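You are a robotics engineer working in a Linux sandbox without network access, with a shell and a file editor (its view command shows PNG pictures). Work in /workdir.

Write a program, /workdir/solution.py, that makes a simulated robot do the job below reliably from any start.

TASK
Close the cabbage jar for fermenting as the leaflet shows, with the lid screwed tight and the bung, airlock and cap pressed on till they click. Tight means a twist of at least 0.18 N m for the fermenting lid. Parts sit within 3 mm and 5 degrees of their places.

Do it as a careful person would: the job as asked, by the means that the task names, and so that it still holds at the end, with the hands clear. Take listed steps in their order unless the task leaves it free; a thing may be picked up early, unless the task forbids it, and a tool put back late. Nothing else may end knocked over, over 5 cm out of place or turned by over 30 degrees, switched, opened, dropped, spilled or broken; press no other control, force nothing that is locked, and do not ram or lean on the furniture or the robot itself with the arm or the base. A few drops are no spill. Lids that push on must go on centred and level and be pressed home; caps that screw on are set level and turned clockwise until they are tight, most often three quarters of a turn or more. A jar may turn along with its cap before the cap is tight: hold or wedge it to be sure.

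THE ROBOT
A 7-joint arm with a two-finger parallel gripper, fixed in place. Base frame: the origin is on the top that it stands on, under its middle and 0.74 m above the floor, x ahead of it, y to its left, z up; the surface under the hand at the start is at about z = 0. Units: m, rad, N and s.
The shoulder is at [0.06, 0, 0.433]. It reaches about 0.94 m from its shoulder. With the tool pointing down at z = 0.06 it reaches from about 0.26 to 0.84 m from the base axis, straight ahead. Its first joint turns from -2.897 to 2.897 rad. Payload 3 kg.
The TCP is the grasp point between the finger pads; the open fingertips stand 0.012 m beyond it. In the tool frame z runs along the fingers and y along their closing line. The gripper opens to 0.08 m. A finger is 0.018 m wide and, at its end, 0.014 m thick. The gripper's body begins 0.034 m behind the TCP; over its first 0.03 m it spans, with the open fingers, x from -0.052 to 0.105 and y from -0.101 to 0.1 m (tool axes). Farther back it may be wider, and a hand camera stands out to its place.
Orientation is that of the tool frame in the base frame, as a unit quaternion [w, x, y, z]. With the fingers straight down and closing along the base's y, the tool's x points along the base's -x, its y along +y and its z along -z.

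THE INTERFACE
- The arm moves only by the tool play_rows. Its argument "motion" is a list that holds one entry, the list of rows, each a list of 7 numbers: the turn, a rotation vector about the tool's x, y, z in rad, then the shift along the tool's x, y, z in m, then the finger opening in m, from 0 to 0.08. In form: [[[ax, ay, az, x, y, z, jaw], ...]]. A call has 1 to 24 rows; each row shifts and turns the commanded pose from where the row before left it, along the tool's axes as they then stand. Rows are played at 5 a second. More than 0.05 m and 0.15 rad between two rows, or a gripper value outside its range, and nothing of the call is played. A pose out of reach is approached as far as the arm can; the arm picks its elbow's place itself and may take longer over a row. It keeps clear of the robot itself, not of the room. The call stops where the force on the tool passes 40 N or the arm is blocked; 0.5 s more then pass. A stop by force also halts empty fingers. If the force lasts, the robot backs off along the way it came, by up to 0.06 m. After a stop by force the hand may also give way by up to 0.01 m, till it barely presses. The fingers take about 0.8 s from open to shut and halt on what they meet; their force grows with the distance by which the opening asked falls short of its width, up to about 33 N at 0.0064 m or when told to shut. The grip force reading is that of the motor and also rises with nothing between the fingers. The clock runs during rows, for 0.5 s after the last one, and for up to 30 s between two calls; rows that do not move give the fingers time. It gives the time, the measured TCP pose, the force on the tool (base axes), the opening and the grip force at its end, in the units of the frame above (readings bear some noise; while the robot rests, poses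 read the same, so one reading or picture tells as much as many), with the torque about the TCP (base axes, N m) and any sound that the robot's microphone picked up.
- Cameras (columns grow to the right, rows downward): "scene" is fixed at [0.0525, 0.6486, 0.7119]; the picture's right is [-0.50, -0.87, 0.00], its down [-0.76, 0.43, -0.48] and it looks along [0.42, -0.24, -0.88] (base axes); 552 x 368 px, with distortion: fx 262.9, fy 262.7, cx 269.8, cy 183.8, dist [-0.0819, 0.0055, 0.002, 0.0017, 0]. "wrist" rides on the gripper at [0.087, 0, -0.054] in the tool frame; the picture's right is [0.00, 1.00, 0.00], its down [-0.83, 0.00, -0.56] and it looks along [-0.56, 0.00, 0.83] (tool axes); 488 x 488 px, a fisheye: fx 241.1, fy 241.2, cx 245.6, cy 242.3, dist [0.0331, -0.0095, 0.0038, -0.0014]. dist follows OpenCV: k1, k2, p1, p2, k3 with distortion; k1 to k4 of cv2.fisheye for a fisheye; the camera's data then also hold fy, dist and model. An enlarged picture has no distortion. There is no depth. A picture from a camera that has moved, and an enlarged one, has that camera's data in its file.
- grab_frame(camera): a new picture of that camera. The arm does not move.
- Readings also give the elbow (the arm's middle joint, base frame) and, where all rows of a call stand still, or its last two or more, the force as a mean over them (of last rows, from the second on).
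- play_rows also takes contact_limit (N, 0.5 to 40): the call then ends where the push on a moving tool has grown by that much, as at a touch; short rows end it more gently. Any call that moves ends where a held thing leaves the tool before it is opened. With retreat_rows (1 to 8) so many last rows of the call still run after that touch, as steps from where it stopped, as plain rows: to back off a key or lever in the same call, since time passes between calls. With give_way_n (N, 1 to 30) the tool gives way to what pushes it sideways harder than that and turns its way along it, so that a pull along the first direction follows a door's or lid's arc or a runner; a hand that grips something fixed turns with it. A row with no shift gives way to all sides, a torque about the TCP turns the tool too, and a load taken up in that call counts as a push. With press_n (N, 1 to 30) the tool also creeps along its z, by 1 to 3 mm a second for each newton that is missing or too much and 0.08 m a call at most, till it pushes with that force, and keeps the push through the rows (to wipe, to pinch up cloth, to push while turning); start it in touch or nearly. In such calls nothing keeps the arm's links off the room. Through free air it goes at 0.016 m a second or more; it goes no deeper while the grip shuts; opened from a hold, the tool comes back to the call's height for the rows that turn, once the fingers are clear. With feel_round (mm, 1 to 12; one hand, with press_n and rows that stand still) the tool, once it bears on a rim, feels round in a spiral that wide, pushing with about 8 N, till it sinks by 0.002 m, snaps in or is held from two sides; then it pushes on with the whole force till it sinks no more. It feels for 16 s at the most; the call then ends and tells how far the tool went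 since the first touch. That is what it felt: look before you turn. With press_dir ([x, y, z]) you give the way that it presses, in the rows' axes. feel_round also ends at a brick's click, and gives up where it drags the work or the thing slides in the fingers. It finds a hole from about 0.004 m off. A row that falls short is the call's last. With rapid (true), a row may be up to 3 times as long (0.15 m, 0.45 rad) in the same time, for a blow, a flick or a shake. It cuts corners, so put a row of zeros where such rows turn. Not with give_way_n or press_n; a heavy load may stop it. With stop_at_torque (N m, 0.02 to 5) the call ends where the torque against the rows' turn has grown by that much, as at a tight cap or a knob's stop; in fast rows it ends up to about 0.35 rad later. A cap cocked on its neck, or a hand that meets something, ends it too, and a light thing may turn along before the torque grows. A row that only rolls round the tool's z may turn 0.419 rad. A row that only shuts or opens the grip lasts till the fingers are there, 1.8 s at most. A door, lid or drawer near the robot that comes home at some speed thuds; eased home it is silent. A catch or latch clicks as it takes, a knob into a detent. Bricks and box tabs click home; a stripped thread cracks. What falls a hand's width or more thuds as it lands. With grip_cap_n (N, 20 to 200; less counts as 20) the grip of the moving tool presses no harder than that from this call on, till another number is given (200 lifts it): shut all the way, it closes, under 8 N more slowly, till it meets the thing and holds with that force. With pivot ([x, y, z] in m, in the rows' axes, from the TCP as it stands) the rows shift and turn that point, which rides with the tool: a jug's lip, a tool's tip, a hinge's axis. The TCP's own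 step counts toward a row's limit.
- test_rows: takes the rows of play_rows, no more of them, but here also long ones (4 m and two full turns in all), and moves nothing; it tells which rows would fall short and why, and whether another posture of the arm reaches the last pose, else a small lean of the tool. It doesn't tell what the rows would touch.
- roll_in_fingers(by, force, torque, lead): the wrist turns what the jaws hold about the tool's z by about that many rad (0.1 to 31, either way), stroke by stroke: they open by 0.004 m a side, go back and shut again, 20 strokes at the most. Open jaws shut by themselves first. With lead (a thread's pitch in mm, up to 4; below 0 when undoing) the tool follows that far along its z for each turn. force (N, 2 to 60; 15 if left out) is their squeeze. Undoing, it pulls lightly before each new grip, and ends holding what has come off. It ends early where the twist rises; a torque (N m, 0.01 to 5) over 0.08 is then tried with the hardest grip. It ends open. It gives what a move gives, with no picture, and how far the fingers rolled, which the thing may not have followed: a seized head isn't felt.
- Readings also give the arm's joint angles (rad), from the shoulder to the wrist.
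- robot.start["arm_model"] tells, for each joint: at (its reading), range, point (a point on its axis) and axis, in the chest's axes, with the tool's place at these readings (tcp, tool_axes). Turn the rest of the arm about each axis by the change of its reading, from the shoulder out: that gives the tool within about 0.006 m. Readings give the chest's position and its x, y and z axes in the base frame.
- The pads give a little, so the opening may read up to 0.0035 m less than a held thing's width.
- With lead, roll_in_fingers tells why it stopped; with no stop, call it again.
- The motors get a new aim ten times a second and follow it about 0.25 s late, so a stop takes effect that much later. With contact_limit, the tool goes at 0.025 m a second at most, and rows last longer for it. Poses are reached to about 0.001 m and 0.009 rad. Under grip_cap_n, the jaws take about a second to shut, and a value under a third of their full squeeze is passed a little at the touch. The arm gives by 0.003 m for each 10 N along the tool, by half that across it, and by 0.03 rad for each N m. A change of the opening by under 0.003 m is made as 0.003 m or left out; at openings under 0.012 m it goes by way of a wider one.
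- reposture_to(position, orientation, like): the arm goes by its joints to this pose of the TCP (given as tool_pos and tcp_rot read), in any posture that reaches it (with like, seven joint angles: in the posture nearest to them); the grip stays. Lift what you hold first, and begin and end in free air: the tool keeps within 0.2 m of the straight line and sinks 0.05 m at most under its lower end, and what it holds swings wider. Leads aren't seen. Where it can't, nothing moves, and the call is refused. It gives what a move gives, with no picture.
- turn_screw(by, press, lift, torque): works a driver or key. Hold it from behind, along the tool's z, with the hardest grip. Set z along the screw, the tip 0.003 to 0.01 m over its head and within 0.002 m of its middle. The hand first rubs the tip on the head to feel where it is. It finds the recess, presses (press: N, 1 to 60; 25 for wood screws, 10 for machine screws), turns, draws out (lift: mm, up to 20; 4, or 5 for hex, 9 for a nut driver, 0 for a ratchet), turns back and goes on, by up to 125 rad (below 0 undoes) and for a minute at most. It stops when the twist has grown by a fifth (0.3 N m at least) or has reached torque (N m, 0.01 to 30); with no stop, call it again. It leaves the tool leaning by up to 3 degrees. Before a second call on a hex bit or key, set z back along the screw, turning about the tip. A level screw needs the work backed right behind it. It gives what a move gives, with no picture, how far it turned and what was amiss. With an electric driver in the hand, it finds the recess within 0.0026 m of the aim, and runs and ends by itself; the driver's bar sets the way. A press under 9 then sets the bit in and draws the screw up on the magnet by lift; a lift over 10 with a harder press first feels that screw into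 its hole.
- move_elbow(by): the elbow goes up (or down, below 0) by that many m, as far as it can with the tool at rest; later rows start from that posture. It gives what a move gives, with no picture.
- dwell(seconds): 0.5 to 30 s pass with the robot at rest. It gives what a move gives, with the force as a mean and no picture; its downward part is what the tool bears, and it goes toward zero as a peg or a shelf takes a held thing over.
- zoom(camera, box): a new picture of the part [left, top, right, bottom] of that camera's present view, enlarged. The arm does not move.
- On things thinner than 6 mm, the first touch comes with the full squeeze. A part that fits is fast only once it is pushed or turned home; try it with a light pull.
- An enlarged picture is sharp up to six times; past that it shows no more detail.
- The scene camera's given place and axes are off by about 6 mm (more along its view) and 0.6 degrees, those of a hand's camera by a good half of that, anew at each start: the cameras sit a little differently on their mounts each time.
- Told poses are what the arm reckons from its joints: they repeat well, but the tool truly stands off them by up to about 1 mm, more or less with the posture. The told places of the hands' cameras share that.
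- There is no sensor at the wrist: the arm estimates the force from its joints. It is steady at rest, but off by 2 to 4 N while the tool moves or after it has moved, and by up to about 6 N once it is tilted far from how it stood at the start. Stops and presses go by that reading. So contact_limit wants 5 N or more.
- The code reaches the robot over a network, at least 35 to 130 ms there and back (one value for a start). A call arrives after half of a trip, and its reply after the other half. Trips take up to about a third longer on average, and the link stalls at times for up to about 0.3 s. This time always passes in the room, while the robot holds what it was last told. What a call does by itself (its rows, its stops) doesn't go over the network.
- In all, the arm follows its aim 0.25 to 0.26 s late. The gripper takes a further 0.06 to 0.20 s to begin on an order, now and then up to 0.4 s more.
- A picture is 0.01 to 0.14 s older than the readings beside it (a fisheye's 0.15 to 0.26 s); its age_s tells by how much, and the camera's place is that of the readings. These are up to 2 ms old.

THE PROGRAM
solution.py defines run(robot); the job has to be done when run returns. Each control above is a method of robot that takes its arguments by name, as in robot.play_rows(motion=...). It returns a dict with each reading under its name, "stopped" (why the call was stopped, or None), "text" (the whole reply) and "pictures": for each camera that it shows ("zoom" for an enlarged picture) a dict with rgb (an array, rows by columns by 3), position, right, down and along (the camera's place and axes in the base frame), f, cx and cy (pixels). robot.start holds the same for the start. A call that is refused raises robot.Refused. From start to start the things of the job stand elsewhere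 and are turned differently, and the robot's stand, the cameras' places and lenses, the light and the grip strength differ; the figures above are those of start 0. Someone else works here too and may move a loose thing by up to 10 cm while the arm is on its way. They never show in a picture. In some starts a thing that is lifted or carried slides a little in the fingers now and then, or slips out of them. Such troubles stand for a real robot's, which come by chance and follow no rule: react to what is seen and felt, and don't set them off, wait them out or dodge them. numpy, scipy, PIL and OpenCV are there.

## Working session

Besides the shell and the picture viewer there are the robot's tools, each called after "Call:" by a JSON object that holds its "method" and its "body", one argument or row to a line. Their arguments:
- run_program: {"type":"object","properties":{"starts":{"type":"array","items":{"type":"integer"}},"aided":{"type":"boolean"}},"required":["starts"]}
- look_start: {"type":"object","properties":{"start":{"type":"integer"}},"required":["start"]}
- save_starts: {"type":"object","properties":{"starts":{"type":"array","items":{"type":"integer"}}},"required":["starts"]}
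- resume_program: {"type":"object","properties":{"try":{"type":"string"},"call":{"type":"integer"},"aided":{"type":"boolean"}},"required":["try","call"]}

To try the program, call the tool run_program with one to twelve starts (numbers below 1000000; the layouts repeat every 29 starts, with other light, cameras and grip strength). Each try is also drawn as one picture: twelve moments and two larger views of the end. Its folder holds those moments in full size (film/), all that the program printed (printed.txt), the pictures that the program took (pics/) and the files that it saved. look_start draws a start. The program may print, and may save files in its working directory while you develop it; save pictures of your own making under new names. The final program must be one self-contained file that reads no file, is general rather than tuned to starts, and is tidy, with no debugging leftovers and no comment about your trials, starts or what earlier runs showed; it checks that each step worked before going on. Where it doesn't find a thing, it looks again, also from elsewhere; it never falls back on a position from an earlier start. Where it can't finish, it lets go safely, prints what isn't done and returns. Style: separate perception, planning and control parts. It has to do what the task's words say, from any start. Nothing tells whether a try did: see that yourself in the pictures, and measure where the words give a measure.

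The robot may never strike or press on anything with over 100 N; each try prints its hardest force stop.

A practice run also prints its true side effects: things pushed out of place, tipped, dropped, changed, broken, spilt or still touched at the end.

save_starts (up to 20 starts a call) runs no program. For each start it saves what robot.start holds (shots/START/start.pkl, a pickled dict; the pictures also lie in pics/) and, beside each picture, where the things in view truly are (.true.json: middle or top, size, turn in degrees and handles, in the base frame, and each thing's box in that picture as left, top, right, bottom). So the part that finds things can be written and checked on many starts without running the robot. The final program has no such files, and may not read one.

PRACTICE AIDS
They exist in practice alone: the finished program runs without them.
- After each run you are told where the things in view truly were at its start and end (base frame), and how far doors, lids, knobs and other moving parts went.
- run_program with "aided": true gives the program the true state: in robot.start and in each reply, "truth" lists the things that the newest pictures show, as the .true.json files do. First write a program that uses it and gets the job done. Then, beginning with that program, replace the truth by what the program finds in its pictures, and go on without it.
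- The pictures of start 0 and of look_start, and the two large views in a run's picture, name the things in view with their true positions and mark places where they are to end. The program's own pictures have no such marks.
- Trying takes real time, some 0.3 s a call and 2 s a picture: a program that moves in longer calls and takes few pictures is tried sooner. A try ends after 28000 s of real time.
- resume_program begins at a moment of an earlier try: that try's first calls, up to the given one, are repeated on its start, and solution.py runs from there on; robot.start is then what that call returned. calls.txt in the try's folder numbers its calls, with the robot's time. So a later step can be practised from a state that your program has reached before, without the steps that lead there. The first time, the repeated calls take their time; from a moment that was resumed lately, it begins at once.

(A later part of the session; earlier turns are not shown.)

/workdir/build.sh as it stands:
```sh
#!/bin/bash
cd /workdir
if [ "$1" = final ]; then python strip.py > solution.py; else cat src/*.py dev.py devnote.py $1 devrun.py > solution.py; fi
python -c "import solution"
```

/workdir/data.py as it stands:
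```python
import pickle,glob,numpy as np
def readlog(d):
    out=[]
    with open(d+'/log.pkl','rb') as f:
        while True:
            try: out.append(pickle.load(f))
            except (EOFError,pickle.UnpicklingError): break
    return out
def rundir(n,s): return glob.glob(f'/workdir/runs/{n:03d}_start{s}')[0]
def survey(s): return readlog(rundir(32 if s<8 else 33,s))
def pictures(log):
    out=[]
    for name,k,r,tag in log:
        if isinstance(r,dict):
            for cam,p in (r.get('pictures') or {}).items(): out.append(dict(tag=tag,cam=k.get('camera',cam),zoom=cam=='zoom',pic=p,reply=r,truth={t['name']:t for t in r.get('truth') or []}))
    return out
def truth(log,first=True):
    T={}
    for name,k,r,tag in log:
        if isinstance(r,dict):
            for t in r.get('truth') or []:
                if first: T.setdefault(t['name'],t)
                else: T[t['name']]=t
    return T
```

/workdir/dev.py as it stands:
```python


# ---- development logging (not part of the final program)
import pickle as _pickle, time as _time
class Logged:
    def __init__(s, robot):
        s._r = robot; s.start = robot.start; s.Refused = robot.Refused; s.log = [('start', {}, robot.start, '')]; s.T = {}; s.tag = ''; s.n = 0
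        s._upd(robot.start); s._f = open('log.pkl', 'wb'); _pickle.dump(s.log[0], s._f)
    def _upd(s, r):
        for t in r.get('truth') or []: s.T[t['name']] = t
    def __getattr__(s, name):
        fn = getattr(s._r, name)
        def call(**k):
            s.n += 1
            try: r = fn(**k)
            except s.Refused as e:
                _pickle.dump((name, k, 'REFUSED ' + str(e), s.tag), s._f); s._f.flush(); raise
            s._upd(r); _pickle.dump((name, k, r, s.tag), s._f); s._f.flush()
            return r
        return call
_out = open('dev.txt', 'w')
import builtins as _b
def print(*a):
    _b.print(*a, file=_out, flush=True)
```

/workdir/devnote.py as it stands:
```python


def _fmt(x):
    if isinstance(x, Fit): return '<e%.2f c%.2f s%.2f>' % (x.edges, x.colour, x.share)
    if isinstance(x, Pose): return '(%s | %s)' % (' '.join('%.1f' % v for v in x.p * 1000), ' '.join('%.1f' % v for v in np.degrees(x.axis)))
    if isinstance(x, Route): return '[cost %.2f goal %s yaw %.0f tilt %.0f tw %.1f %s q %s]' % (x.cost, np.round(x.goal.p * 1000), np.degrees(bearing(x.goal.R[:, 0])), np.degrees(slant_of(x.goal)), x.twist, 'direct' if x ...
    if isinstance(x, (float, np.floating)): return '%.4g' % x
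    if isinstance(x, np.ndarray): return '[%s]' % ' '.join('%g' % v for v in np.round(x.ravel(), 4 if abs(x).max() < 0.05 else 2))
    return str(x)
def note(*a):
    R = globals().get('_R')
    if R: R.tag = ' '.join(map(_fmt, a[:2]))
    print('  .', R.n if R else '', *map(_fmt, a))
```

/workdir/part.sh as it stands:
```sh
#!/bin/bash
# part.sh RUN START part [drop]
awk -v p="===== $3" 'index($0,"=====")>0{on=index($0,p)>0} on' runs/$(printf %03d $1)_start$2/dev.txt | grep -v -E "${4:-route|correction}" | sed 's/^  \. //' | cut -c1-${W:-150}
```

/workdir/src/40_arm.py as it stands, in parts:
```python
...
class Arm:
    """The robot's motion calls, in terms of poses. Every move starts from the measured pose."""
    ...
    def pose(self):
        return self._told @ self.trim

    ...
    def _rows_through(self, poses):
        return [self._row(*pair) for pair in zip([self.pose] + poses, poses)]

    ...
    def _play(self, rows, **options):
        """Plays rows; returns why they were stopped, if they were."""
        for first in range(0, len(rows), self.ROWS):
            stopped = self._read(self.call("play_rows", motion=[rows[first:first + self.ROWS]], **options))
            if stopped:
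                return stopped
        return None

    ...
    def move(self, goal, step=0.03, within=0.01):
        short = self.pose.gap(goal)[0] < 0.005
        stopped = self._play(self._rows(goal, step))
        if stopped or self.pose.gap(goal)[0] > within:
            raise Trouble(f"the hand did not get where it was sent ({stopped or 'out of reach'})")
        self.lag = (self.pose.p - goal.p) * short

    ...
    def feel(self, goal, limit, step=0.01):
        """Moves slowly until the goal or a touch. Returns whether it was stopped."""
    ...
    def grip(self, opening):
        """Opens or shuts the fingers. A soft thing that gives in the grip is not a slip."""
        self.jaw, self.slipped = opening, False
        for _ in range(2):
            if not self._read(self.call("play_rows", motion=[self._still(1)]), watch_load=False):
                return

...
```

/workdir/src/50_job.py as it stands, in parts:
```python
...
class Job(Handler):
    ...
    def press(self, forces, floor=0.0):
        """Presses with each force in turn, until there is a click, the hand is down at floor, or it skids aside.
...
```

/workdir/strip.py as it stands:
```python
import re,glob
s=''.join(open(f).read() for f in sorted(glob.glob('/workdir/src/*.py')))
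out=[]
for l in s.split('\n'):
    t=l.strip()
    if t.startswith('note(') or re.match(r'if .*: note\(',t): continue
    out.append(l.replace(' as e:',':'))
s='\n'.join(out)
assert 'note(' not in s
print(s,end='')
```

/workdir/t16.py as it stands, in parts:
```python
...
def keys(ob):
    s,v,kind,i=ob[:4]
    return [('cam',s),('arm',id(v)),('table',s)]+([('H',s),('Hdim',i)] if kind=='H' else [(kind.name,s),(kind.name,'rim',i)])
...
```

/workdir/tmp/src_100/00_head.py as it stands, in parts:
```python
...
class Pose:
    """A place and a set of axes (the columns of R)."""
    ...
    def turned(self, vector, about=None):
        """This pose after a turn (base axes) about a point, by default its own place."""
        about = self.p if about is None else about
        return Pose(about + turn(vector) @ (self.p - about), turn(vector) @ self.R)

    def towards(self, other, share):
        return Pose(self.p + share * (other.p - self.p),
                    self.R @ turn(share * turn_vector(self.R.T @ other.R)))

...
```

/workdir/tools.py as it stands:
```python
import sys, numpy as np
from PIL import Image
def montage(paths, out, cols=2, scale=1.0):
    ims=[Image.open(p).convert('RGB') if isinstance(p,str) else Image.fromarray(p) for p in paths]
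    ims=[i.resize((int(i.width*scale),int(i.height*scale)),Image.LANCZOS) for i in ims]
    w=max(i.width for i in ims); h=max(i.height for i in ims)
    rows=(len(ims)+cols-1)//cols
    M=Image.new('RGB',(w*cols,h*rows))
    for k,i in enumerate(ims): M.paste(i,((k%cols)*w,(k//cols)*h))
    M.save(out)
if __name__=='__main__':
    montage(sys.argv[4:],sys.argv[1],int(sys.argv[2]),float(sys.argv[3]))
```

```bash
cd /workdir; cat > x30.py <<'EOF'

def tell(robot, tag):
    r = robot.grab_frame(camera="wrist")
    T = {t['name']: t for t in (r.get('truth') or [])}
    print(tag, *['%s %s %s t%s' % (n[:6], T[n]['centre'], T[n]['yaw'], T[n]['tilt']) for n in ('rubber bung', 'fermenting lid') if n in T])

def run(robot):
    arm = Arm(robot); arm.jaw = 0.0232
    arm.grip(0.036); here = arm.pose
    axis = np.array([0.3288, -0.0315, 0.1838])
    arm.move(here + 0.025 * Z)
    arm.grip(0.0)
    tell(robot, 'before')
    low = max(((0.009 * s, 0, 0.012) for s in (1, -1)), key=lambda p: -(here.R @ p)[2])
    goal = Pose(axis - here.R @ low, here.R)
    arm.move(goal + 0.004 * Z); arm.feel(goal + -0.001 * Z, 6, 0.001)
    print('touch', (arm.pose.p - goal.p) * 1000, arm.reading['wrist_force'])
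    arm.press(10, np.zeros(3))
    print('pressed', (arm.pose.p - goal.p) * 1000, arm.reading['wrist_force'])
    for i in range(4):
        p = arm.pose; poses = [p.turned(-Z * a, axis) for a in (0.04, 0.08, 0.12, 0.16, 0.2)]
        st = arm._play(arm._rows_through(poses), press_n=10, press_dir=(-arm.pose.R[2]).tolist())
        print(i, arm.reading['wrist_force'], arm.reading['torque'], arm.clicked, st)
        tell(robot, 'after')
        if arm.clicked: break
EOF
./build.sh x30.py; grep -n "def turned" -A6 src/00_head.py; grep -n "def hand_down" -A6 src/00_head.py
```

```text
108:    def turned(self, vector, about=None):
109-        """This pose after a turn (base axes) about a point, by default its own place."""
110-        about = self.p if about is None else about
111-        return Pose(about + turn(vector) @ (self.p - about), turn(vector) @ self.R)
112-
113-    def towards(self, other, share):
114-        return Pose(self.p + share * (other.p - self.p),
70:def hand_down(yaw, tilt=0.0):
71-    """Tool axes with the camera side towards yaw; a positive tilt lifts the camera."""
72-    x = heading(yaw)
73-    return np.stack([x, np.cross(-Z, x), -Z], 1) @ turn(Y * tilt)
74-
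75-
76-class Pose:
```

```bash
cd /workdir; sed -i 's/poses = \[p.turned(-Z \* a, axis)/poses = [p.turned(Z * a * (-1 if i < 1 else 1), axis)/' x30.py; ./build.sh x30.py
```

```text
(no output)
```

Call:
{"method": "resume_program", "body": {
  "try": "102_start193",
  "call": 286,
  "aided": true
}}

```text
start 193: the program ran to its end; ended at 511 s after 13 calls; force stops 1, the hardest at 131 N; side effects: none; picture: runs/105_start193/film.png
truly, at the start (base frame, m): follower disc middle [0.252, 0.162, 0.025], turned -16.0 degrees; stoneware weight middle [0.306, 0.336, 0.02], turned 130.0 degrees; rim seal middle [0.358, 0.111, 0.006], turned -36.0 degrees; airlock bell middle [0.43, -0.055, 0.016], turned -44.0 degrees; fermenting lid middle [0.56, 0.218, 0.021], turned -171.0 degrees; rubber bung middle [0.202, -0.117, 0.011], turned 105.0 degrees; airlock middle [-0.001, -0.393, 0.017], turned 117.0 degrees; airlock cap middle [0.298, -0.163, 0.008], turned -101.0 degrees; leaflet middle [0.589, -0.217, 0.133], turned -141.0 degrees; cabbage jar middle [0.329, -0.032, 0.079], turned -135.0 degrees
truly, at the end (base frame, m): follower disc middle [0.33, -0.032, 0.119], turned -47.0 degrees; stoneware weight middle [0.33, -0.031, 0.119], turned 112.0 degrees; airlock bell middle [0.43, -0.055, 0.016], turned -44.0 degrees; fermenting lid middle [0.328, -0.032, 0.151], turned -1.0 degrees; rubber bung middle [0.328, -0.032, 0.173], turned 169.0 degrees; airlock middle [-0.001, -0.393, 0.017], turned 117.0 degrees; airlock cap middle [0.298, -0.163, 0.008], turned -101.0 degrees; cabbage jar middle [0.329, -0.032, 0.079], turned -137.0 degrees; leaflet middle [0.589, -0.217, 0.133], turned -141.0 degrees; drying block middle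 [0.085, -0.255, 0.011], turned -135.0 degrees
0 [-2.1, -0.1, 7.3] [-0.07, -0.16, 0.04] False None
after rubber [0.329, -0.031, 0.173] 146.0 t0 fermen [0.329, -0.031, 0.151] -2.0 t0
1 [-3.4, -2.4, 8.1] [-0.05, -0.07, -0.18] False None
after rubber [0.329, -0.032, 0.173] 154.0 t0 fermen [0.329, -0.031, 0.151] -1.0 t0
2 [-0.4, 1.6, -0.9] [-0.05, -0.12, 0.11] True stopped in row 5: the force on the tool passed its limit at 131 
after rubber [0.328, -0.032, 0.173] 169.0 t0 fermen [0.328, -0.032, 0.151] -1.0 t0
```

```bash
cd /workdir; cat runs/105_start193/dev.txt | cut -c1-300
```

```text
before rubber [0.328, -0.032, 0.173] 154.0 t0 fermen [0.329, -0.031, 0.151] -1.0 t0
touch [-0.17515792  0.59892979  0.42133332] [-1.9, 1.7, -0.5]
pressed [0.12484208 0.59892979 0.32133332] [-5.4, 1.2, 8.2]
0 [-2.1, -0.1, 7.3] [-0.07, -0.16, 0.04] False None
after rubber [0.329, -0.031, 0.173] 146.0 t0 fermen [0.329, -0.031, 0.151] -2.0 t0
1 [-3.4, -2.4, 8.1] [-0.05, -0.07, -0.18] False None
after rubber [0.329, -0.032, 0.173] 154.0 t0 fermen [0.329, -0.031, 0.151] -1.0 t0
2 [-0.4, 1.6, -0.9] [-0.05, -0.12, 0.11] True stopped in row 5: the force on the tool passed its limit at 131 N (the readings are from after the stop); the commanded pose is now the measured one
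after rubber [0.328, -0.032, 0.173] 169.0 t0 fermen [0.328, -0.032, 0.151] -1.0 t0
  . 13 cpu 0.07959 MB 98
```

```bash
cd /workdir; cat > t94.py <<'EOF'
from data import *
from tools import montage
import cv2
ims=[]
for run,s,ns in ((102,193,(235,259,271,283,293,296)),(102,200,())):
    log=readlog(rundir(run,s))
    for n in ns:
        r=log[n][2]
        if not r.get('pictures'): print(n,log[n][0]); continue
        im=list(r['pictures'].values())[0]['rgb']
        ims.append((255*(im/255.)**0.5).astype(np.uint8))
montage(ims,'tmp/m1.png',3,1.25)
EOF
python t94.py
```

```text
(no output)
```

View /workdir/tmp/m1.png

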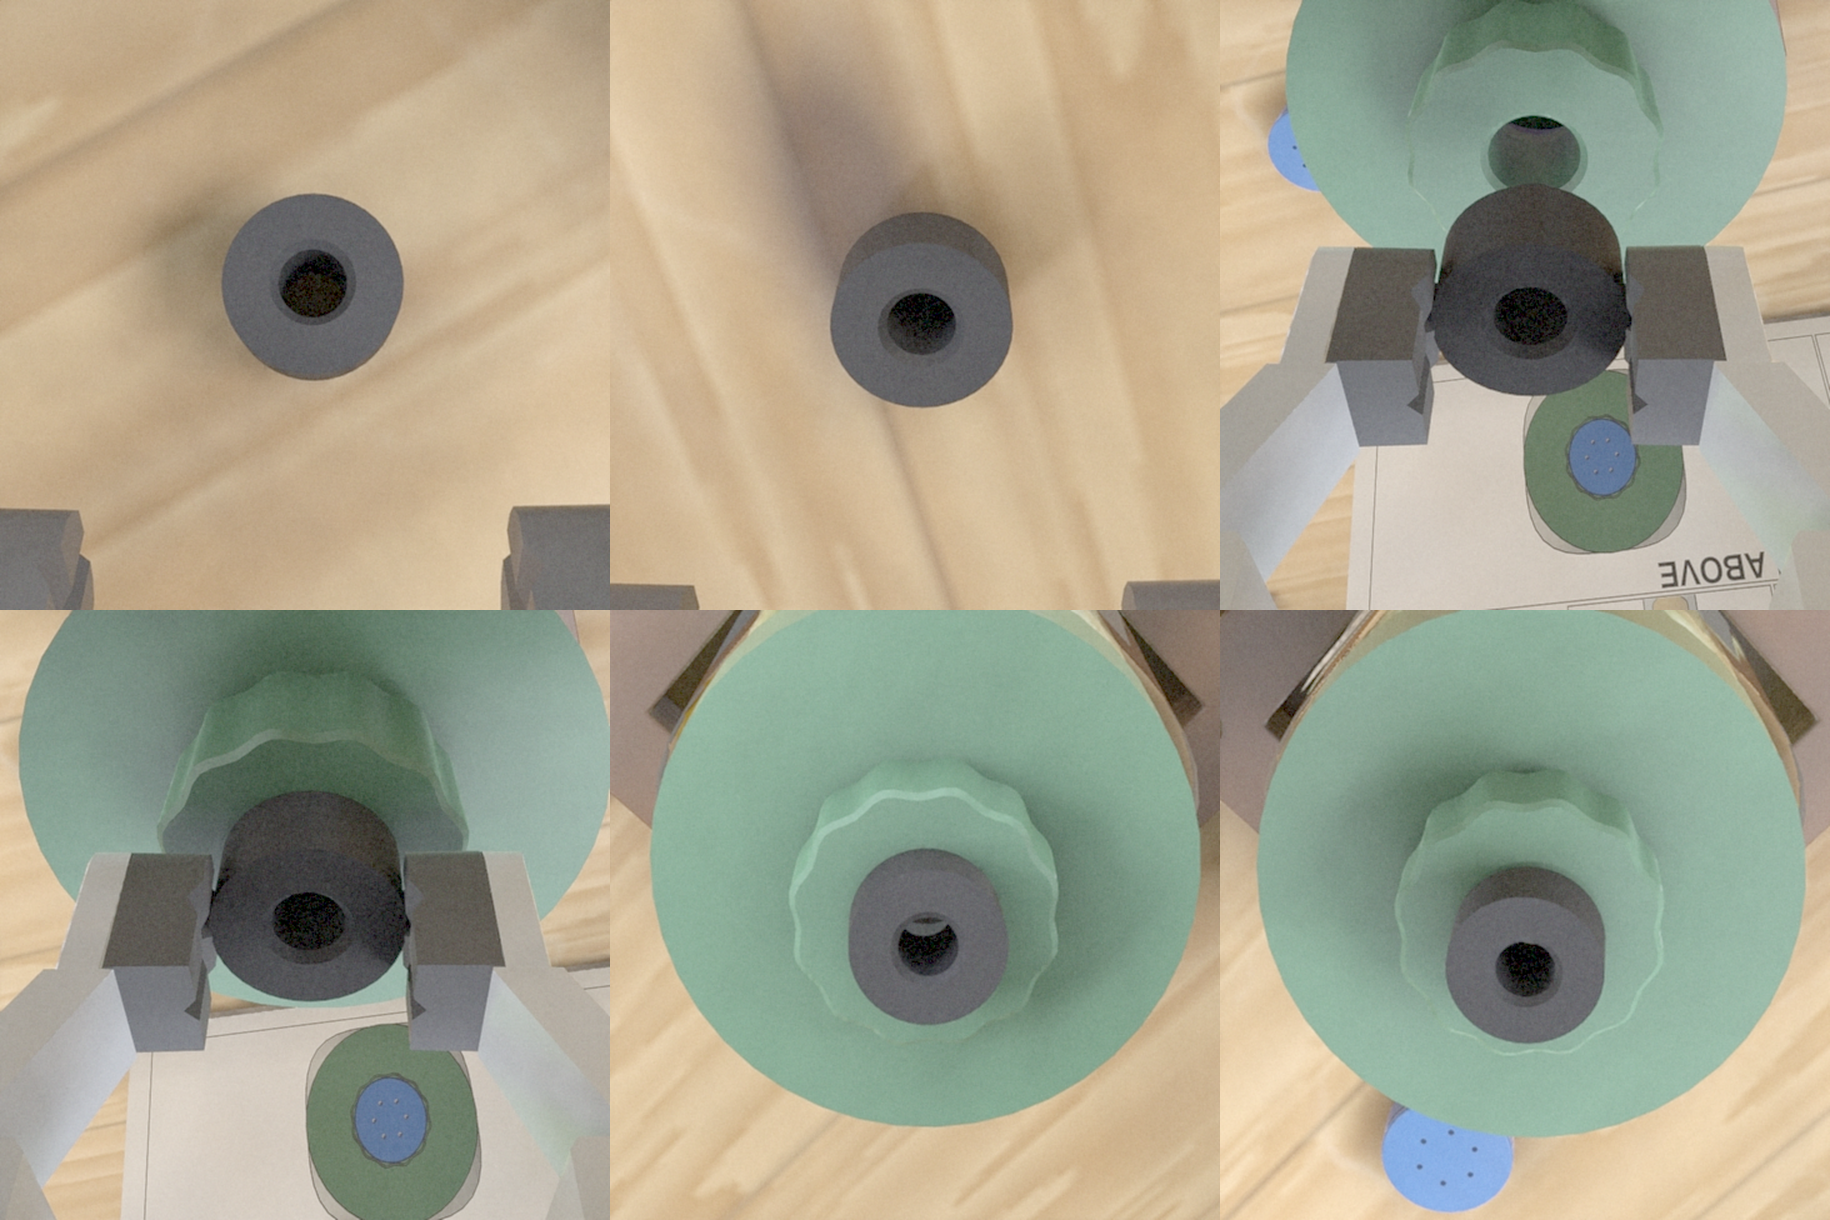

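```bash
cd /workdir; python - <<'EOF'
from data import *
import re,collections
c=collections.Counter()
for run,s in ((102,193),(102,194),(95,123),(74,71),(98,137)):
    for i,(n,k,r,t) in enumerate(readlog(rundir(run,s))):
        if isinstance(r,dict) and r.get('stopped'): c[re.sub(r'\d+','#',r['stopped'])]+=1
        if isinstance(r,dict) and 'pop' in str(r.get('heard')): print(run,s,i,r['heard'],k.keys(),t[:80])
for k,v in c.items(): print(v,k)
EOF
W=150 ./part.sh 95 123 bung zzz | tail -32;  W=150 ./part.sh 102 194 weight zzz | tail -32
```

```text
95 123 255 pop dict_keys(['motion']) eased [0.39 -0.27 0.44]
23 stopped in row #: the force on the tool changed by as much as was asked; the commanded pose now lies on the row's line, as far along as the tool got
11 stopped in row #: the torque grew by the amount asked; the commanded pose is now the measured one
1 stopped in row #: the force on the tool passed its limit at # N (the readings are from after the stop); the commanded pose is now the measured one
5 stopped in row #: the held thing left the tool; the commanded pose is now the measured one
218 at mouth [0.14 -0.46 11.28] 0.004691
221 pressed 10 [0.62 -0.85 0.98] [-3.6, -5.1, 11.8] False
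222 pressed 15 [0.62 -1.15 0.68] [-4.7, -5.2, 14.8] False
224 eased [0.42 -1.05 0.98] [-0.8, -3.7, 1.0]
224 lowered [0.34 -0.96 0.98] [-0.8, -3.7, 1.0] False
227 in hand bung <e0.64 c0.58 s0.86> shift [0.31 0.22 0.08] turn [-0.11 1.34 0]
227 light 0.0238 37.4 [-1.1, -4.0, 1.6] False
228 turned -0.2037 [-0.02 0.18 1.6] [2.4, -4.5, 3.1] 37 False
229 turned -0.4032 [-0.33 0.21 1.5] [1.4, 1.0, 2.0] 38.7 False
bung: it slipped out of the fingers
233 route [cost 0.42 goal [434. 144. 343.] yaw -90 tilt 0 tw 0.0 direct q [ 0.4 -0.3  0.   2.7  0.   0.8 -1.2]] (-1, -1)
236 route [cost 0.74 goal [434. 144. 343.] yaw 90 tilt 0 tw 0.0 direct q [-0.4 -0.4  0.8  2.6  0.4  0.8  1.7]] (-1, -1)
239 on jar bung <e0.87 c0.99 s1.00> (-0.2 0.2 -1.1 | 0.1 0.1 57.3)
239 route [cost 0.54 goal [434. 145. 188.] yaw -135 tilt 0 tw -1.8 direct q [ 0.6 -0.3 -0.2  2.7 -0.1  0.8 -0.3]] (-1, -1)
247 gripped bung 0.0241 11.5 [0.001 -0.0001 0.0006]
249 pressed 10 [0.59 -0.17 0.34] [1.9, -2.4, 9.6] False
250 pressed 15 [0.69 -0.17 0.34] [-0.2, -2.9, 15.3] False
251 pressed 20 [0.69 -0.17 0.34] [-1.1, -3.1, 18.0] False
252 pressed 20 [0.79 -0.17 0.34] [-2.1, -3.5, 20.7] False
254 eased [0.39 -0.27 0.44] [4.8, -0.3, 1.6]
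255 route [cost 0.42 goal [434. 144. 343.] yaw -90 tilt 0 tw 0.0 direct q [ 0.4 -0.3  0.   2.7  0.   0.8 -1.2]] (-1, -1)
260 route [cost 0.74 goal [434. 144. 343.] yaw 90 tilt 0 tw 0.0 direct q [-0.4 -0.4  0.8  2.6  0.4  0.8  1.7]] (-1, -1)
263 on jar bung <e0.87 c0.99 s1.00> (-0.5 0.1 -1.1 | 0.0 0.1 57.3)
bung: the bung does not sit right on the jar
264 route [cost 0.42 goal [434. 144. 343.] yaw -90 tilt 0 tw 0.0 direct q [ 0.4 -0.3  0.   2.7  0.   0.8 -1.2]] (-1, -1)
267 route [cost 0.74 goal [434. 144. 343.] yaw 90 tilt 0 tw 0.0 direct q [-0.4 -0.4  0.8  2.6  0.4  0.8  1.7]] (-1, -1)
270 on jar bung <e0.86 c0.99 s1.00> (-0.6 0.1 -1.6 | 0.2 0.3 57.3)
270 route [cost 0.54 goal [434. 145. 188.] yaw -135 tilt 0 tw -1.8 direct q [ 0.6 -0.3 -0.2  2.7 -0.1  0.8 -0.3]] (-1, -1)
278 gripped bung 0.0229 15.3 [0.001 -0.0004 0.0003]
280 route [cost 0.42 goal [434. 144. 343.] yaw -90 tilt 0 tw 0.0 direct q [ 0.4 -0.3  0.   2.7  0.   0.8 -1.2]] (-1, -1)
285 route [cost 0.74 goal [434. 144. 343.] yaw 90 tilt 0 tw 0.0 direct q [-0.4 -0.4  0.8  2.6  0.4  0.8  1.7]] (-1, -1)
288 on jar bung <e0.86 c0.99 s1.00> (-0.0 -0.2 -0.7 | -0.3 0.2 57.3)
63 ===== weight
63 route [cost 5.26 goal [220.  57.  44.] yaw -135 tilt 57 tw 0.0 REGRIP q [ 0.6 -0.2  0.   2.6 -0.2  1.7 -0.1]] (-1, -1)
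71 close look weight <e0.96 c0.88 s1.00> 0.0<e0.96 c0.88 s1.00>
71 correction 0.00106 0 0.005789
75 gripped weight 0.0262 27.1 [-0.0002 -0.0001 0.0005]
76 route [cost 0.46 goal [ 293. -386.   44.] yaw 15 tilt 57 tw 0.0 direct q [-1.3 -0.1 -0.1  2.5  1.1  1.2  0.8]] (-2, -1)
87 route [cost 2.66 goal [ 293. -386.   44.] yaw -120 tilt -17 tw 0.0 direct q [-2.1 -0.1  0.9  2.3  0.4  1.1 -2.4]] (-1, -1)
95 close look weight <e0.08 c0.00 s1.00>
95 propped weight
95 route [cost 0.42 goal [ 277. -359.  400.] yaw 121 tilt 13 tw 0.0 direct q [-1.  -0.2 -0.   2.4 -0.   1.2  0. ]] (-1, -1)
99 located weight <e0.99 c0.92 s1.00> (265.4 -306.4 0.0 | 0.0 0.0 57.3) 1
99 route [cost 2.70 goal [ 265. -306.   44.] yaw 180 tilt -17 tw 0.0 direct q [-1.3 -0.5  0.2  2.8  0.5  0.7 -1.5]] (-1, -1)
107 close look weight <e0.93 c0.47 s1.00> 0.0<e0.94 c0.47 s1.00>
107 correction 0.001917 0 0.02774
111 gripped weight 0.0276 26.7 [-0.0003 0.0002 -0.0003]
112 route [cost 0.87 goal [294. -67. 144.] yaw -15 tilt -17 tw 0.0 direct q [-0.3 -0.5  0.   2.7 -0.   1.3 -3.2]] (-2, -4)
119 in hand weight <e0.95 c0.44 s0.90> shift [-0.21 0.26 -0.72] turn [-0.07 -0.32 0.02] 0.95/-0.3 0.95/-0.3
123 at mouth [-0.19 0.17 50.37] 0.006065
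126 lowered [-0.29 -0.63 0.37] [-1.4, -1.2, -1.6] False
133 route [cost 1.29 goal [332. -77. 343.] yaw -90 tilt 0 tw 0.0 direct q [ 0.2 -0.8 -0.5  3.  -0.4  1.  -1.5]] (-1, -1)
138 route [cost 1.29 goal [332. -77. 343.] yaw 90 tilt 0 tw 0.0 direct q [ 0.2 -0.8 -0.5  3.  -0.4  1.   1.6]] (-1, -1)
141 neck <e0.55 c0.00 s1.00> (-0.1 -0.1 -0.7 | 0.0 0.0 57.3)
141 on jar weight <e0.86 c0.73 s1.00> (-0.4 1.9 -0.9 | 0.0 0.0 57.3)
weight: the weight does not sit right on the jar
142 route [cost 1.29 goal [332. -77. 343.] yaw -90 tilt 0 tw 0.0 direct q [ 0.2 -0.8 -0.5  3.  -0.4  1.  -1.5]] (-1, -1)
145 route [cost 1.29 goal [332. -77. 343.] yaw 90 tilt 0 tw 0.0 direct q [ 0.2 -0.8 -0.5  3.  -0.4  1.   1.6]] (-1, -1)
148 neck <e0.56 c0.00 s1.00> (0.3 -0.0 -0.5 | 0.0 0.0 57.3)
148 on jar weight <e0.88 c0.72 s1.00> (0.2 1.9 -0.6 | 0.1 -0.0 57.3)
```

```bash
cd /workdir; cat > x30.py <<'EOF'

def tell(robot, tag, arm):
    r = robot.grab_frame(camera="wrist"); r2 = robot.grab_frame(camera="scene")
    T = {t['name']: t for t in (r.get('truth') or []) + (r2.get('truth') or [])}
    g = lambda n: '%s(%.0f %.0f %.0f y%.0f)' % (n.split()[-1][:4], *(np.array(T[n]['centre']) * 1000), T[n]['yaw']) if n in T else ''
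    print(tag, *map(g, ('rubber bung', 'fermenting lid', 'cabbage jar', 'follower disc', 'stoneware weight')), 'o%.1f g%.0f' % (arm.opening * 1000, arm.reading['grasp_force']),
          arm.reading['wrist_force'], arm.reading['torque'][2], arm.reading.get('heard') or '', (arm.reading['stopped'] or '')[50:68])

def run(robot):
    arm = Arm(robot)
    arm.grip(0.0)
    axis = np.array([0.3288, -0.0315, 0.1838]); p0 = arm.pose
    tell(robot, 'start', arm)
    for a in (0.06, 0.12, 0.18, 0.28, 0.38, 0.48, 0.58, 0.7, 0.85, 1.0, 1.15):
        try: arm._play(arm._rows_through([arm.pose.towards(p0.turned(Z * a, axis), s) for s in (0.33, 0.67, 1)]))
        except Trouble as t: pass
        tell(robot, '%.0f' % np.degrees(a), arm)
EOF
./build.sh x30.py
```

```text
(no output)
```

Call:
{"method": "resume_program", "body": {
  "try": "102_start193",
  "call": 286,
  "aided": true
}}

```text
start 193: the program ran to its end; ended at 515 s after 36 calls; force stops 0; side effects: kr bung is still touched; picture: runs/106_start193/film.png
truly, at the start (base frame, m): follower disc middle [0.252, 0.162, 0.025], turned -16.0 degrees; stoneware weight middle [0.306, 0.336, 0.02], turned 130.0 degrees; rim seal middle [0.358, 0.111, 0.006], turned -36.0 degrees; airlock bell middle [0.43, -0.055, 0.016], turned -44.0 degrees; fermenting lid middle [0.56, 0.218, 0.021], turned -171.0 degrees; rubber bung middle [0.202, -0.117, 0.011], turned 105.0 degrees; airlock middle [-0.001, -0.393, 0.017], turned 117.0 degrees; airlock cap middle [0.298, -0.163, 0.008], turned -101.0 degrees; leaflet middle [0.589, -0.217, 0.133], turned -141.0 degrees; cabbage jar middle [0.329, -0.032, 0.079], turned -135.0 degrees
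truly, at the end (base frame, m): follower disc middle [0.328, -0.032, 0.119], turned -49.0 degrees; stoneware weight middle [0.329, -0.032, 0.119], turned 110.0 degrees; airlock bell middle [0.43, -0.055, 0.016], turned -44.0 degrees; fermenting lid middle [0.328, -0.032, 0.151], turned 38.0 degrees; rubber bung middle [0.328, -0.032, 0.174], turned -129.0 degrees; airlock middle [-0.001, -0.393, 0.017], turned 117.0 degrees; airlock cap middle [0.298, -0.163, 0.008], turned -101.0 degrees; cabbage jar middle [0.328, -0.032, 0.079], turned -138.0 degrees; leaflet middle [0.589, -0.217, 0.133], turned -141.0 degrees; drying block middle [0.085, -0.255, 0.011], turned -135.0 degrees
28 bung(328 -32 173 y-167) lid(328 -32 151 y-1) jar(329 -31 79 y-138) disc(328 -32 119 y-49) weig(329 -32 119 
33 bung(328 -32 173 y-161) lid(328 -32 151 y4) jar(329 -32 79 y-138) disc(328 -32 119 y-49) weig(329 -32 119 y
40 bung(328 -32 174 y-155) lid(328 -32 151 y11) jar(328 -32 79 y-138) disc(328 -32 120 y-49) weig(328 -33 119 
49 bung(328 -32 174 y-146) lid(328 -32 151 y20) jar(328 -32 79 y-138) disc(328 -32 119 y-49) weig(329 -32 119 
57 bung(328 -32 174 y-137) lid(328 -32 151 y29) jar(328 -32 79 y-138) disc(328 -32 119 y-49) weig(329 -32 119 
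66 bung(328 -32 174 y-129) lid(328 -32 151 y38) jar(328 -32 79 y-138) disc(328 -32 119 y-49) weig(329 -32 119
```

```bash
cd /workdir; cat runs/106_start193/dev.txt | cut -c1-220
```

```text
start bung(328 -32 173 y154) lid(329 -31 151 y-1) jar(329 -31 79 y-138) disc(328 -31 119 y-49) weig(329 -31 119 y110) o24.1 g37 [-0.8, 0.0, -0.7] -0.05  
3 bung(328 -32 173 y158) lid(329 -31 151 y-1) jar(329 -31 79 y-138) disc(328 -31 119 y-49) weig(329 -31 119 y110) o24.1 g37 [-0.4, 0.0, 0.9] -0.05  
7 bung(329 -31 174 y173) lid(329 -32 151 y-2) jar(329 -31 79 y-138) disc(329 -32 119 y-50) weig(329 -32 119 y109) o23.3 g34 [0.6, 2.2, 5.5] -0.04 snap 
10 bung(329 -31 173 y176) lid(329 -31 151 y-2) jar(329 -31 79 y-138) disc(329 -32 119 y-50) weig(329 -32 119 y109) o23.3 g35 [2.1, 2.9, 7.5] 0.0  
16 bung(328 -31 173 y-178) lid(329 -32 151 y-2) jar(329 -31 79 y-138) disc(328 -32 119 y-49) weig(329 -32 119 y110) o23.3 g35 [4.1, 3.9, 8.3] -0.12  
22 bung(328 -32 174 y-172) lid(328 -32 151 y-1) jar(329 -32 79 y-138) disc(328 -32 120 y-49) weig(329 -32 119 y110) o23.3 g35 [3.8, 5.2, 8.7] -0.17  
28 bung(328 -32 173 y-167) lid(328 -32 151 y-1) jar(329 -31 79 y-138) disc(328 -32 119 y-49) weig(329 -32 119 y110) o23.3 g35 [3.7, 4.0, 11.8] -0.21  
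33 bung(328 -32 173 y-161) lid(328 -32 151 y4) jar(329 -32 79 y-138) disc(328 -32 119 y-49) weig(329 -32 119 y110) o23.3 g35 [4.7, 5.5, 16.6] -0.11  
40 bung(328 -32 174 y-155) lid(328 -32 151 y11) jar(328 -32 79 y-138) disc(328 -32 120 y-49) weig(328 -33 119 y110) o23.3 g35 [4.2, 4.3, 16.7] -0.09  
49 bung(328 -32 174 y-146) lid(328 -32 151 y20) jar(328 -32 79 y-138) disc(328 -32 119 y-49) weig(329 -32 119 y110) o23.3 g35 [5.8, 6.0, 21.3] -0.16  
57 bung(328 -32 174 y-137) lid(328 -32 151 y29) jar(328 -32 79 y-138) disc(328 -32 119 y-49) weig(329 -32 119 y110) o23.3 g35 [5.6, 6.1, 23.9] -0.02  
66 bung(328 -32 174 y-129) lid(328 -32 151 y38) jar(328 -32 79 y-138) disc(328 -32 119 y-49) weig(329 -32 119 y110) o23.3 g34 [2.4, 6.9, 30.6] -0.06  
  . 36 cpu 0.2558 MB 99
```

```bash
cd /workdir; python - <<'EOF'
s=open('x30.py').read()
s=s.replace("(0.06, 0.12, 0.18, 0.28, 0.38, 0.48, 0.58, 0.7, 0.85, 1.0, 1.15)","(0.06, 0.12, 0.0, -0.12, -0.24, -0.36, -0.48, -0.6, -0.72, -0.84, -0.6, -0.4)")
open('x30.py','w').write(s)
EOF
./build.sh x30.py
```

```text
(no output)
```

Call:
{"method": "resume_program", "body": {
  "try": "102_start193",
  "call": 286,
  "aided": true
}}

```text
start 193: the program ran to its end; ended at 517 s after 39 calls; force stops 1, the hardest at 48 N; side effects: kr bung is still touched; picture: runs/107_start193/film.png
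truly, at the start (base frame, m): follower disc middle [0.252, 0.162, 0.025], turned -16.0 degrees; stoneware weight middle [0.306, 0.336, 0.02], turned 130.0 degrees; rim seal middle [0.358, 0.111, 0.006], turned -36.0 degrees; airlock bell middle [0.43, -0.055, 0.016], turned -44.0 degrees; fermenting lid middle [0.56, 0.218, 0.021], turned -171.0 degrees; rubber bung middle [0.202, -0.117, 0.011], turned 105.0 degrees; airlock middle [-0.001, -0.393, 0.017], turned 117.0 degrees; airlock cap middle [0.298, -0.163, 0.008], turned -101.0 degrees; leaflet middle [0.589, -0.217, 0.133], turned -141.0 degrees; cabbage jar middle [0.329, -0.032, 0.079], turned -135.0 degrees
truly, at the end (base frame, m): follower disc middle [0.329, -0.031, 0.12], turned -51.0 degrees; stoneware weight middle [0.329, -0.032, 0.119], turned 107.0 degrees; airlock bell middle [0.43, -0.055, 0.016], turned -44.0 degrees; fermenting lid middle [0.329, -0.031, 0.151], turned -4.0 degrees; rubber bung middle [0.329, -0.031, 0.173], turned 152.0 degrees; airlock middle [-0.001, -0.393, 0.017], turned 117.0 degrees; airlock cap middle [0.298, -0.163, 0.008], turned -101.0 degrees; cabbage jar middle [0.329, -0.032, 0.079], turned -140.0 degrees; leaflet middle [0.589, -0.217, 0.133], turned -141.0 degrees; drying block middle [0.085, -0.255, 0.011], turned -135.0 degrees
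-28 bung(328 -31 173 y148) lid(329 -32 151 y-4) jar(329 -32 79 y-140) disc(329 -31 119 y-51) weig(329 -32 119 
-34 bung(328 -31 173 y141) lid(329 -32 151 y-4) jar(329 -32 79 y-140) disc(329 -31 119 y-51) weig(329 -32 119 
-41 bung(328 -31 173 y135) lid(329 -32 151 y-4) jar(329 -32 79 y-140) disc(329 -31 119 y-51) weig(329 -32 119 
-48 bung(329 -31 173 y128) lid(329 -32 151 y-4) jar(329 -32 79 y-140) disc(329 -31 119 y-51) weig(329 -32 119 
-34 bung(329 -31 173 y142) lid(329 -31 151 y-4) jar(329 -32 79 y-140) disc(329 -31 120 y-51) weig(329 -32 119 
-23 bung(329 -31 173 y152) lid(329 -31 151 y-4) jar(329 -32 79 y-140) disc(329 -31 120 y-51) weig(329 -32 119
```

```bash
cd /workdir; cat runs/107_start193/dev.txt | cut -c1-220
```

```text
start bung(328 -32 173 y154) lid(329 -31 151 y-1) jar(329 -31 79 y-138) disc(328 -31 119 y-49) weig(329 -31 119 y110) o24.1 g37 [-0.8, 0.0, -0.7] -0.05  
3 bung(328 -32 173 y158) lid(329 -31 151 y-1) jar(329 -31 79 y-138) disc(328 -31 119 y-49) weig(329 -31 119 y110) o24.1 g37 [-0.5, -0.2, 1.3] -0.09  
7 bung(329 -32 174 y174) lid(329 -32 151 y-2) jar(329 -32 79 y-138) disc(329 -32 119 y-49) weig(329 -32 119 y109) o23.3 g34 [1.2, -1.3, 4.5] -0.11 snap 
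0 bung(329 -32 174 y169) lid(329 -32 151 y-2) jar(329 -32 79 y-138) disc(328 -31 119 y-49) weig(329 -32 119 y109) o22.9 g34 [-0.1, -1.1, 7.2] 0.04  
-7 bung(328 -31 174 y167) lid(328 -31 151 y-2) jar(329 -32 79 y-139) disc(328 -31 120 y-50) weig(328 -32 119 y109) o22.2 g39 [-0.1, -5.1, 6.8] -0.07  
-14 bung(328 -31 174 y162) lid(328 -31 151 y-3) jar(328 -32 79 y-139) disc(328 -31 120 y-50) weig(328 -32 119 y109) o22.2 g38 [0.7, -5.0, 10.2] 0.33  
-21 bung(329 -32 173 y168) lid(329 -32 151 y-3) jar(329 -32 79 y-139) disc(328 -31 119 y-50) weig(328 -32 119 y108) o22.6 g40 [-2.0, 4.5, 1.1] -0.01   limit at 48 N (th
-28 bung(328 -31 173 y148) lid(329 -32 151 y-4) jar(329 -32 79 y-140) disc(329 -31 119 y-51) weig(329 -32 119 y107) o22.2 g38 [1.2, 0.0, -4.0] -0.06 pop 
-34 bung(328 -31 173 y141) lid(329 -32 151 y-4) jar(329 -32 79 y-140) disc(329 -31 119 y-51) weig(329 -32 119 y107) o22.2 g38 [-1.6, -4.4, 9.0] 0.02  
-41 bung(328 -31 173 y135) lid(329 -32 151 y-4) jar(329 -32 79 y-140) disc(329 -31 119 y-51) weig(329 -32 119 y107) o22.2 g38 [-2.0, -6.4, 13.8] 0.0  
-48 bung(329 -31 173 y128) lid(329 -32 151 y-4) jar(329 -32 79 y-140) disc(329 -31 119 y-51) weig(329 -32 119 y107) o22.2 g38 [-2.9, -9.1, 16.4] 0.01  
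-34 bung(329 -31 173 y142) lid(329 -31 151 y-4) jar(329 -32 79 y-140) disc(329 -31 120 y-51) weig(329 -32 119 y107) o22.2 g38 [-1.4, -12.1, 23.4] -0.07  
-23 bung(329 -31 173 y152) lid(329 -31 151 y-4) jar(329 -32 79 y-140) disc(329 -31 120 y-51) weig(329 -32 119 y107) o22.2 g38 [2.4, -8.3, 24.3] -0.25  
  . 39 cpu 0.2963 MB 99
```

```bash
cd /workdir; ls; wc -l src/*.py; cat build.sh; cat x30.py
```

```text
__pycache__
body.py
build.sh
ck.py
collect.py
colstat.py
data.py
dev.py
dev.txt
devnote.py
devrun.py
dv.py
e1.py
e2.py
e3.py
e4.py
e5.py
e5b.py
e6.py
e6b.py
e7.py
e7b.py
e8.py
e8b.py
ed.py
ev.py
kin0.py
lg.py
lib0.py
meas.py
meas2.py
meas3.py
mkmeta.py
n.sh
part.sh
pics
prof.py
res.py
runs
sh.py
sh2.py
shots
show.py
solution.py
src
start0
stops.py
strip.py
t1.py
t10.py
t11.py
t12.py
t13.py
t14.py
t15.py
t16.py
t17.py
t18.py
t19.py
t2.py
t20.py
t21.py
t22.py
t23.py
t24.py
t25.py
t26.py
t27.py
t28.py
t29.py
t3.py
t30.py
t31.py
t32.py
t33.py
t34.py
t35.py
t36.py
t37.py
t38.py
t4.py
t40.py
t41.py
t42.py
t43.py
t44.py
t45.py
t46.py
t47.py
t48.py
t49.py
t5.py
t50.py
t51.py
t52.py
t53.py
t54.py
t55.py
t56.py
t57.py
t58.py
t59.py
t6.py
t60.py
t61.py
t62.py
t63.py
t64.py
t65.py
t66.py
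t67.py
t68.py
t69.py
t7.py
t70.py
t71.py
t72.py
t73.py
t74.py
t75.py
t76.py
t77.py
t8.py
t80.py
t81.py
t82.py
t83.py
t84.py
t85.py
t86.py
t87.py
t88.py
t89.py
t9.py
t90.py
t91.py
t92.py
t93.py
t94.py
tmp
tools.py
top.py
tr.py
tr2.py
tr3.py
tr4.py
x1.py
x10.py
x11.py
x12.py
x2.py
x20.py
x21.py
x22.py
x23.py
x24.py
x3.py
x30.py
x4.py
x5.py
x6.py
x7.py
x8.py
x9.py
xs.py
   118 src/00_head.py
   269 src/10_things.py
   331 src/20_see.py
   401 src/21_find.py
   142 src/30_kin.py
   425 src/31_plan.py
   192 src/40_arm.py
   514 src/50_job.py
  2392 total
#!/bin/bash
cd /workdir
if [ "$1" = final ]; then python strip.py > solution.py; else cat src/*.py dev.py devnote.py $1 devrun.py > solution.py; fi
python -c "import solution"

def tell(robot, tag, arm):
    r = robot.grab_frame(camera="wrist"); r2 = robot.grab_frame(camera="scene")
    T = {t['name']: t for t in (r.get('truth') or []) + (r2.get('truth') or [])}
    g = lambda n: '%s(%.0f %.0f %.0f y%.0f)' % (n.split()[-1][:4], *(np.array(T[n]['centre']) * 1000), T[n]['yaw']) if n in T else ''
    print(tag, *map(g, ('rubber bung', 'fermenting lid', 'cabbage jar', 'follower disc', 'stoneware weight')), 'o%.1f g%.0f' % (arm.opening * 1000, arm.reading['grasp_force']),
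          arm.reading['wrist_force'], arm.reading['torque'][2], arm.reading.get('heard') or '', (arm.reading['stopped'] or '')[50:68])

def run(robot):
    arm = Arm(robot)
    arm.grip(0.0)
    axis = np.array([0.3288, -0.0315, 0.1838]); p0 = arm.pose
    tell(robot, 'start', arm)
    for a in (0.06, 0.12, 0.0, -0.12, -0.24, -0.36, -0.48, -0.6, -0.72, -0.84, -0.6, -0.4):
        try: arm._play(arm._rows_through([arm.pose.towards(p0.turned(Z * a, axis), s) for s in (0.33, 0.67, 1)]))
        except Trouble as t: pass
        tell(robot, '%.0f' % np.degrees(a), arm)
```

```bash
cd /workdir; grep -n "def " src/50_job.py
```

```text
15:    def __init__(self, robot):
22:    def enter(self, routes):
35:    def cross_to(self, route):
49:    def descend(self, route):
56:    def lift(self):
69:    def leave(self, station=-1):
76:    def wanted(self):
80:    def look_from(self, routes):
88:    def seek(self, part):
102:    def take(self, part):
127:    def close_on(self, part, pose):
142:    def see_hold(self, gripped=True):
148:    def check_hold(self):
154:    def still_holds(self):
159:    def let_go(self, opening):
163:    def set_down(self, goal, opening):
171:    def turn_over(self):
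183:    def put_down(self):
209:    def survey(self):
236:    def jar_views(self, sides, point, radius):
243:    def fetch(self, part):
255:    def insert(self, part):
275:    def lower(self, part, pose):
289:        def arrived():
305:    def take_fitted(self, part):
311:    def turned(self):
316:    def arc(self, angle, step, rise=0.0, pitch=0.0):
323:    def even_hold(self):
327:    def grip_again(self, squeeze):
344:    def screw_tight(self):
364:    def press(self, forces, floor=0.0):
378:    def push_bung(self, floor=0.0):
384:    def press_home(self, part):
392:    def loosen(self, squeeze):
399:    def turn_to_click(self, part):
413:    def inspect(self, part):
424:    def set_right(self, part):
436:    def put_on(self, part):
455:    def is_home(self, part):
458:    def clear_hand(self):
470:    def recover(self, part):
479:    def complete(self, part):
493:    def give_up(self):
503:def run(robot):
```

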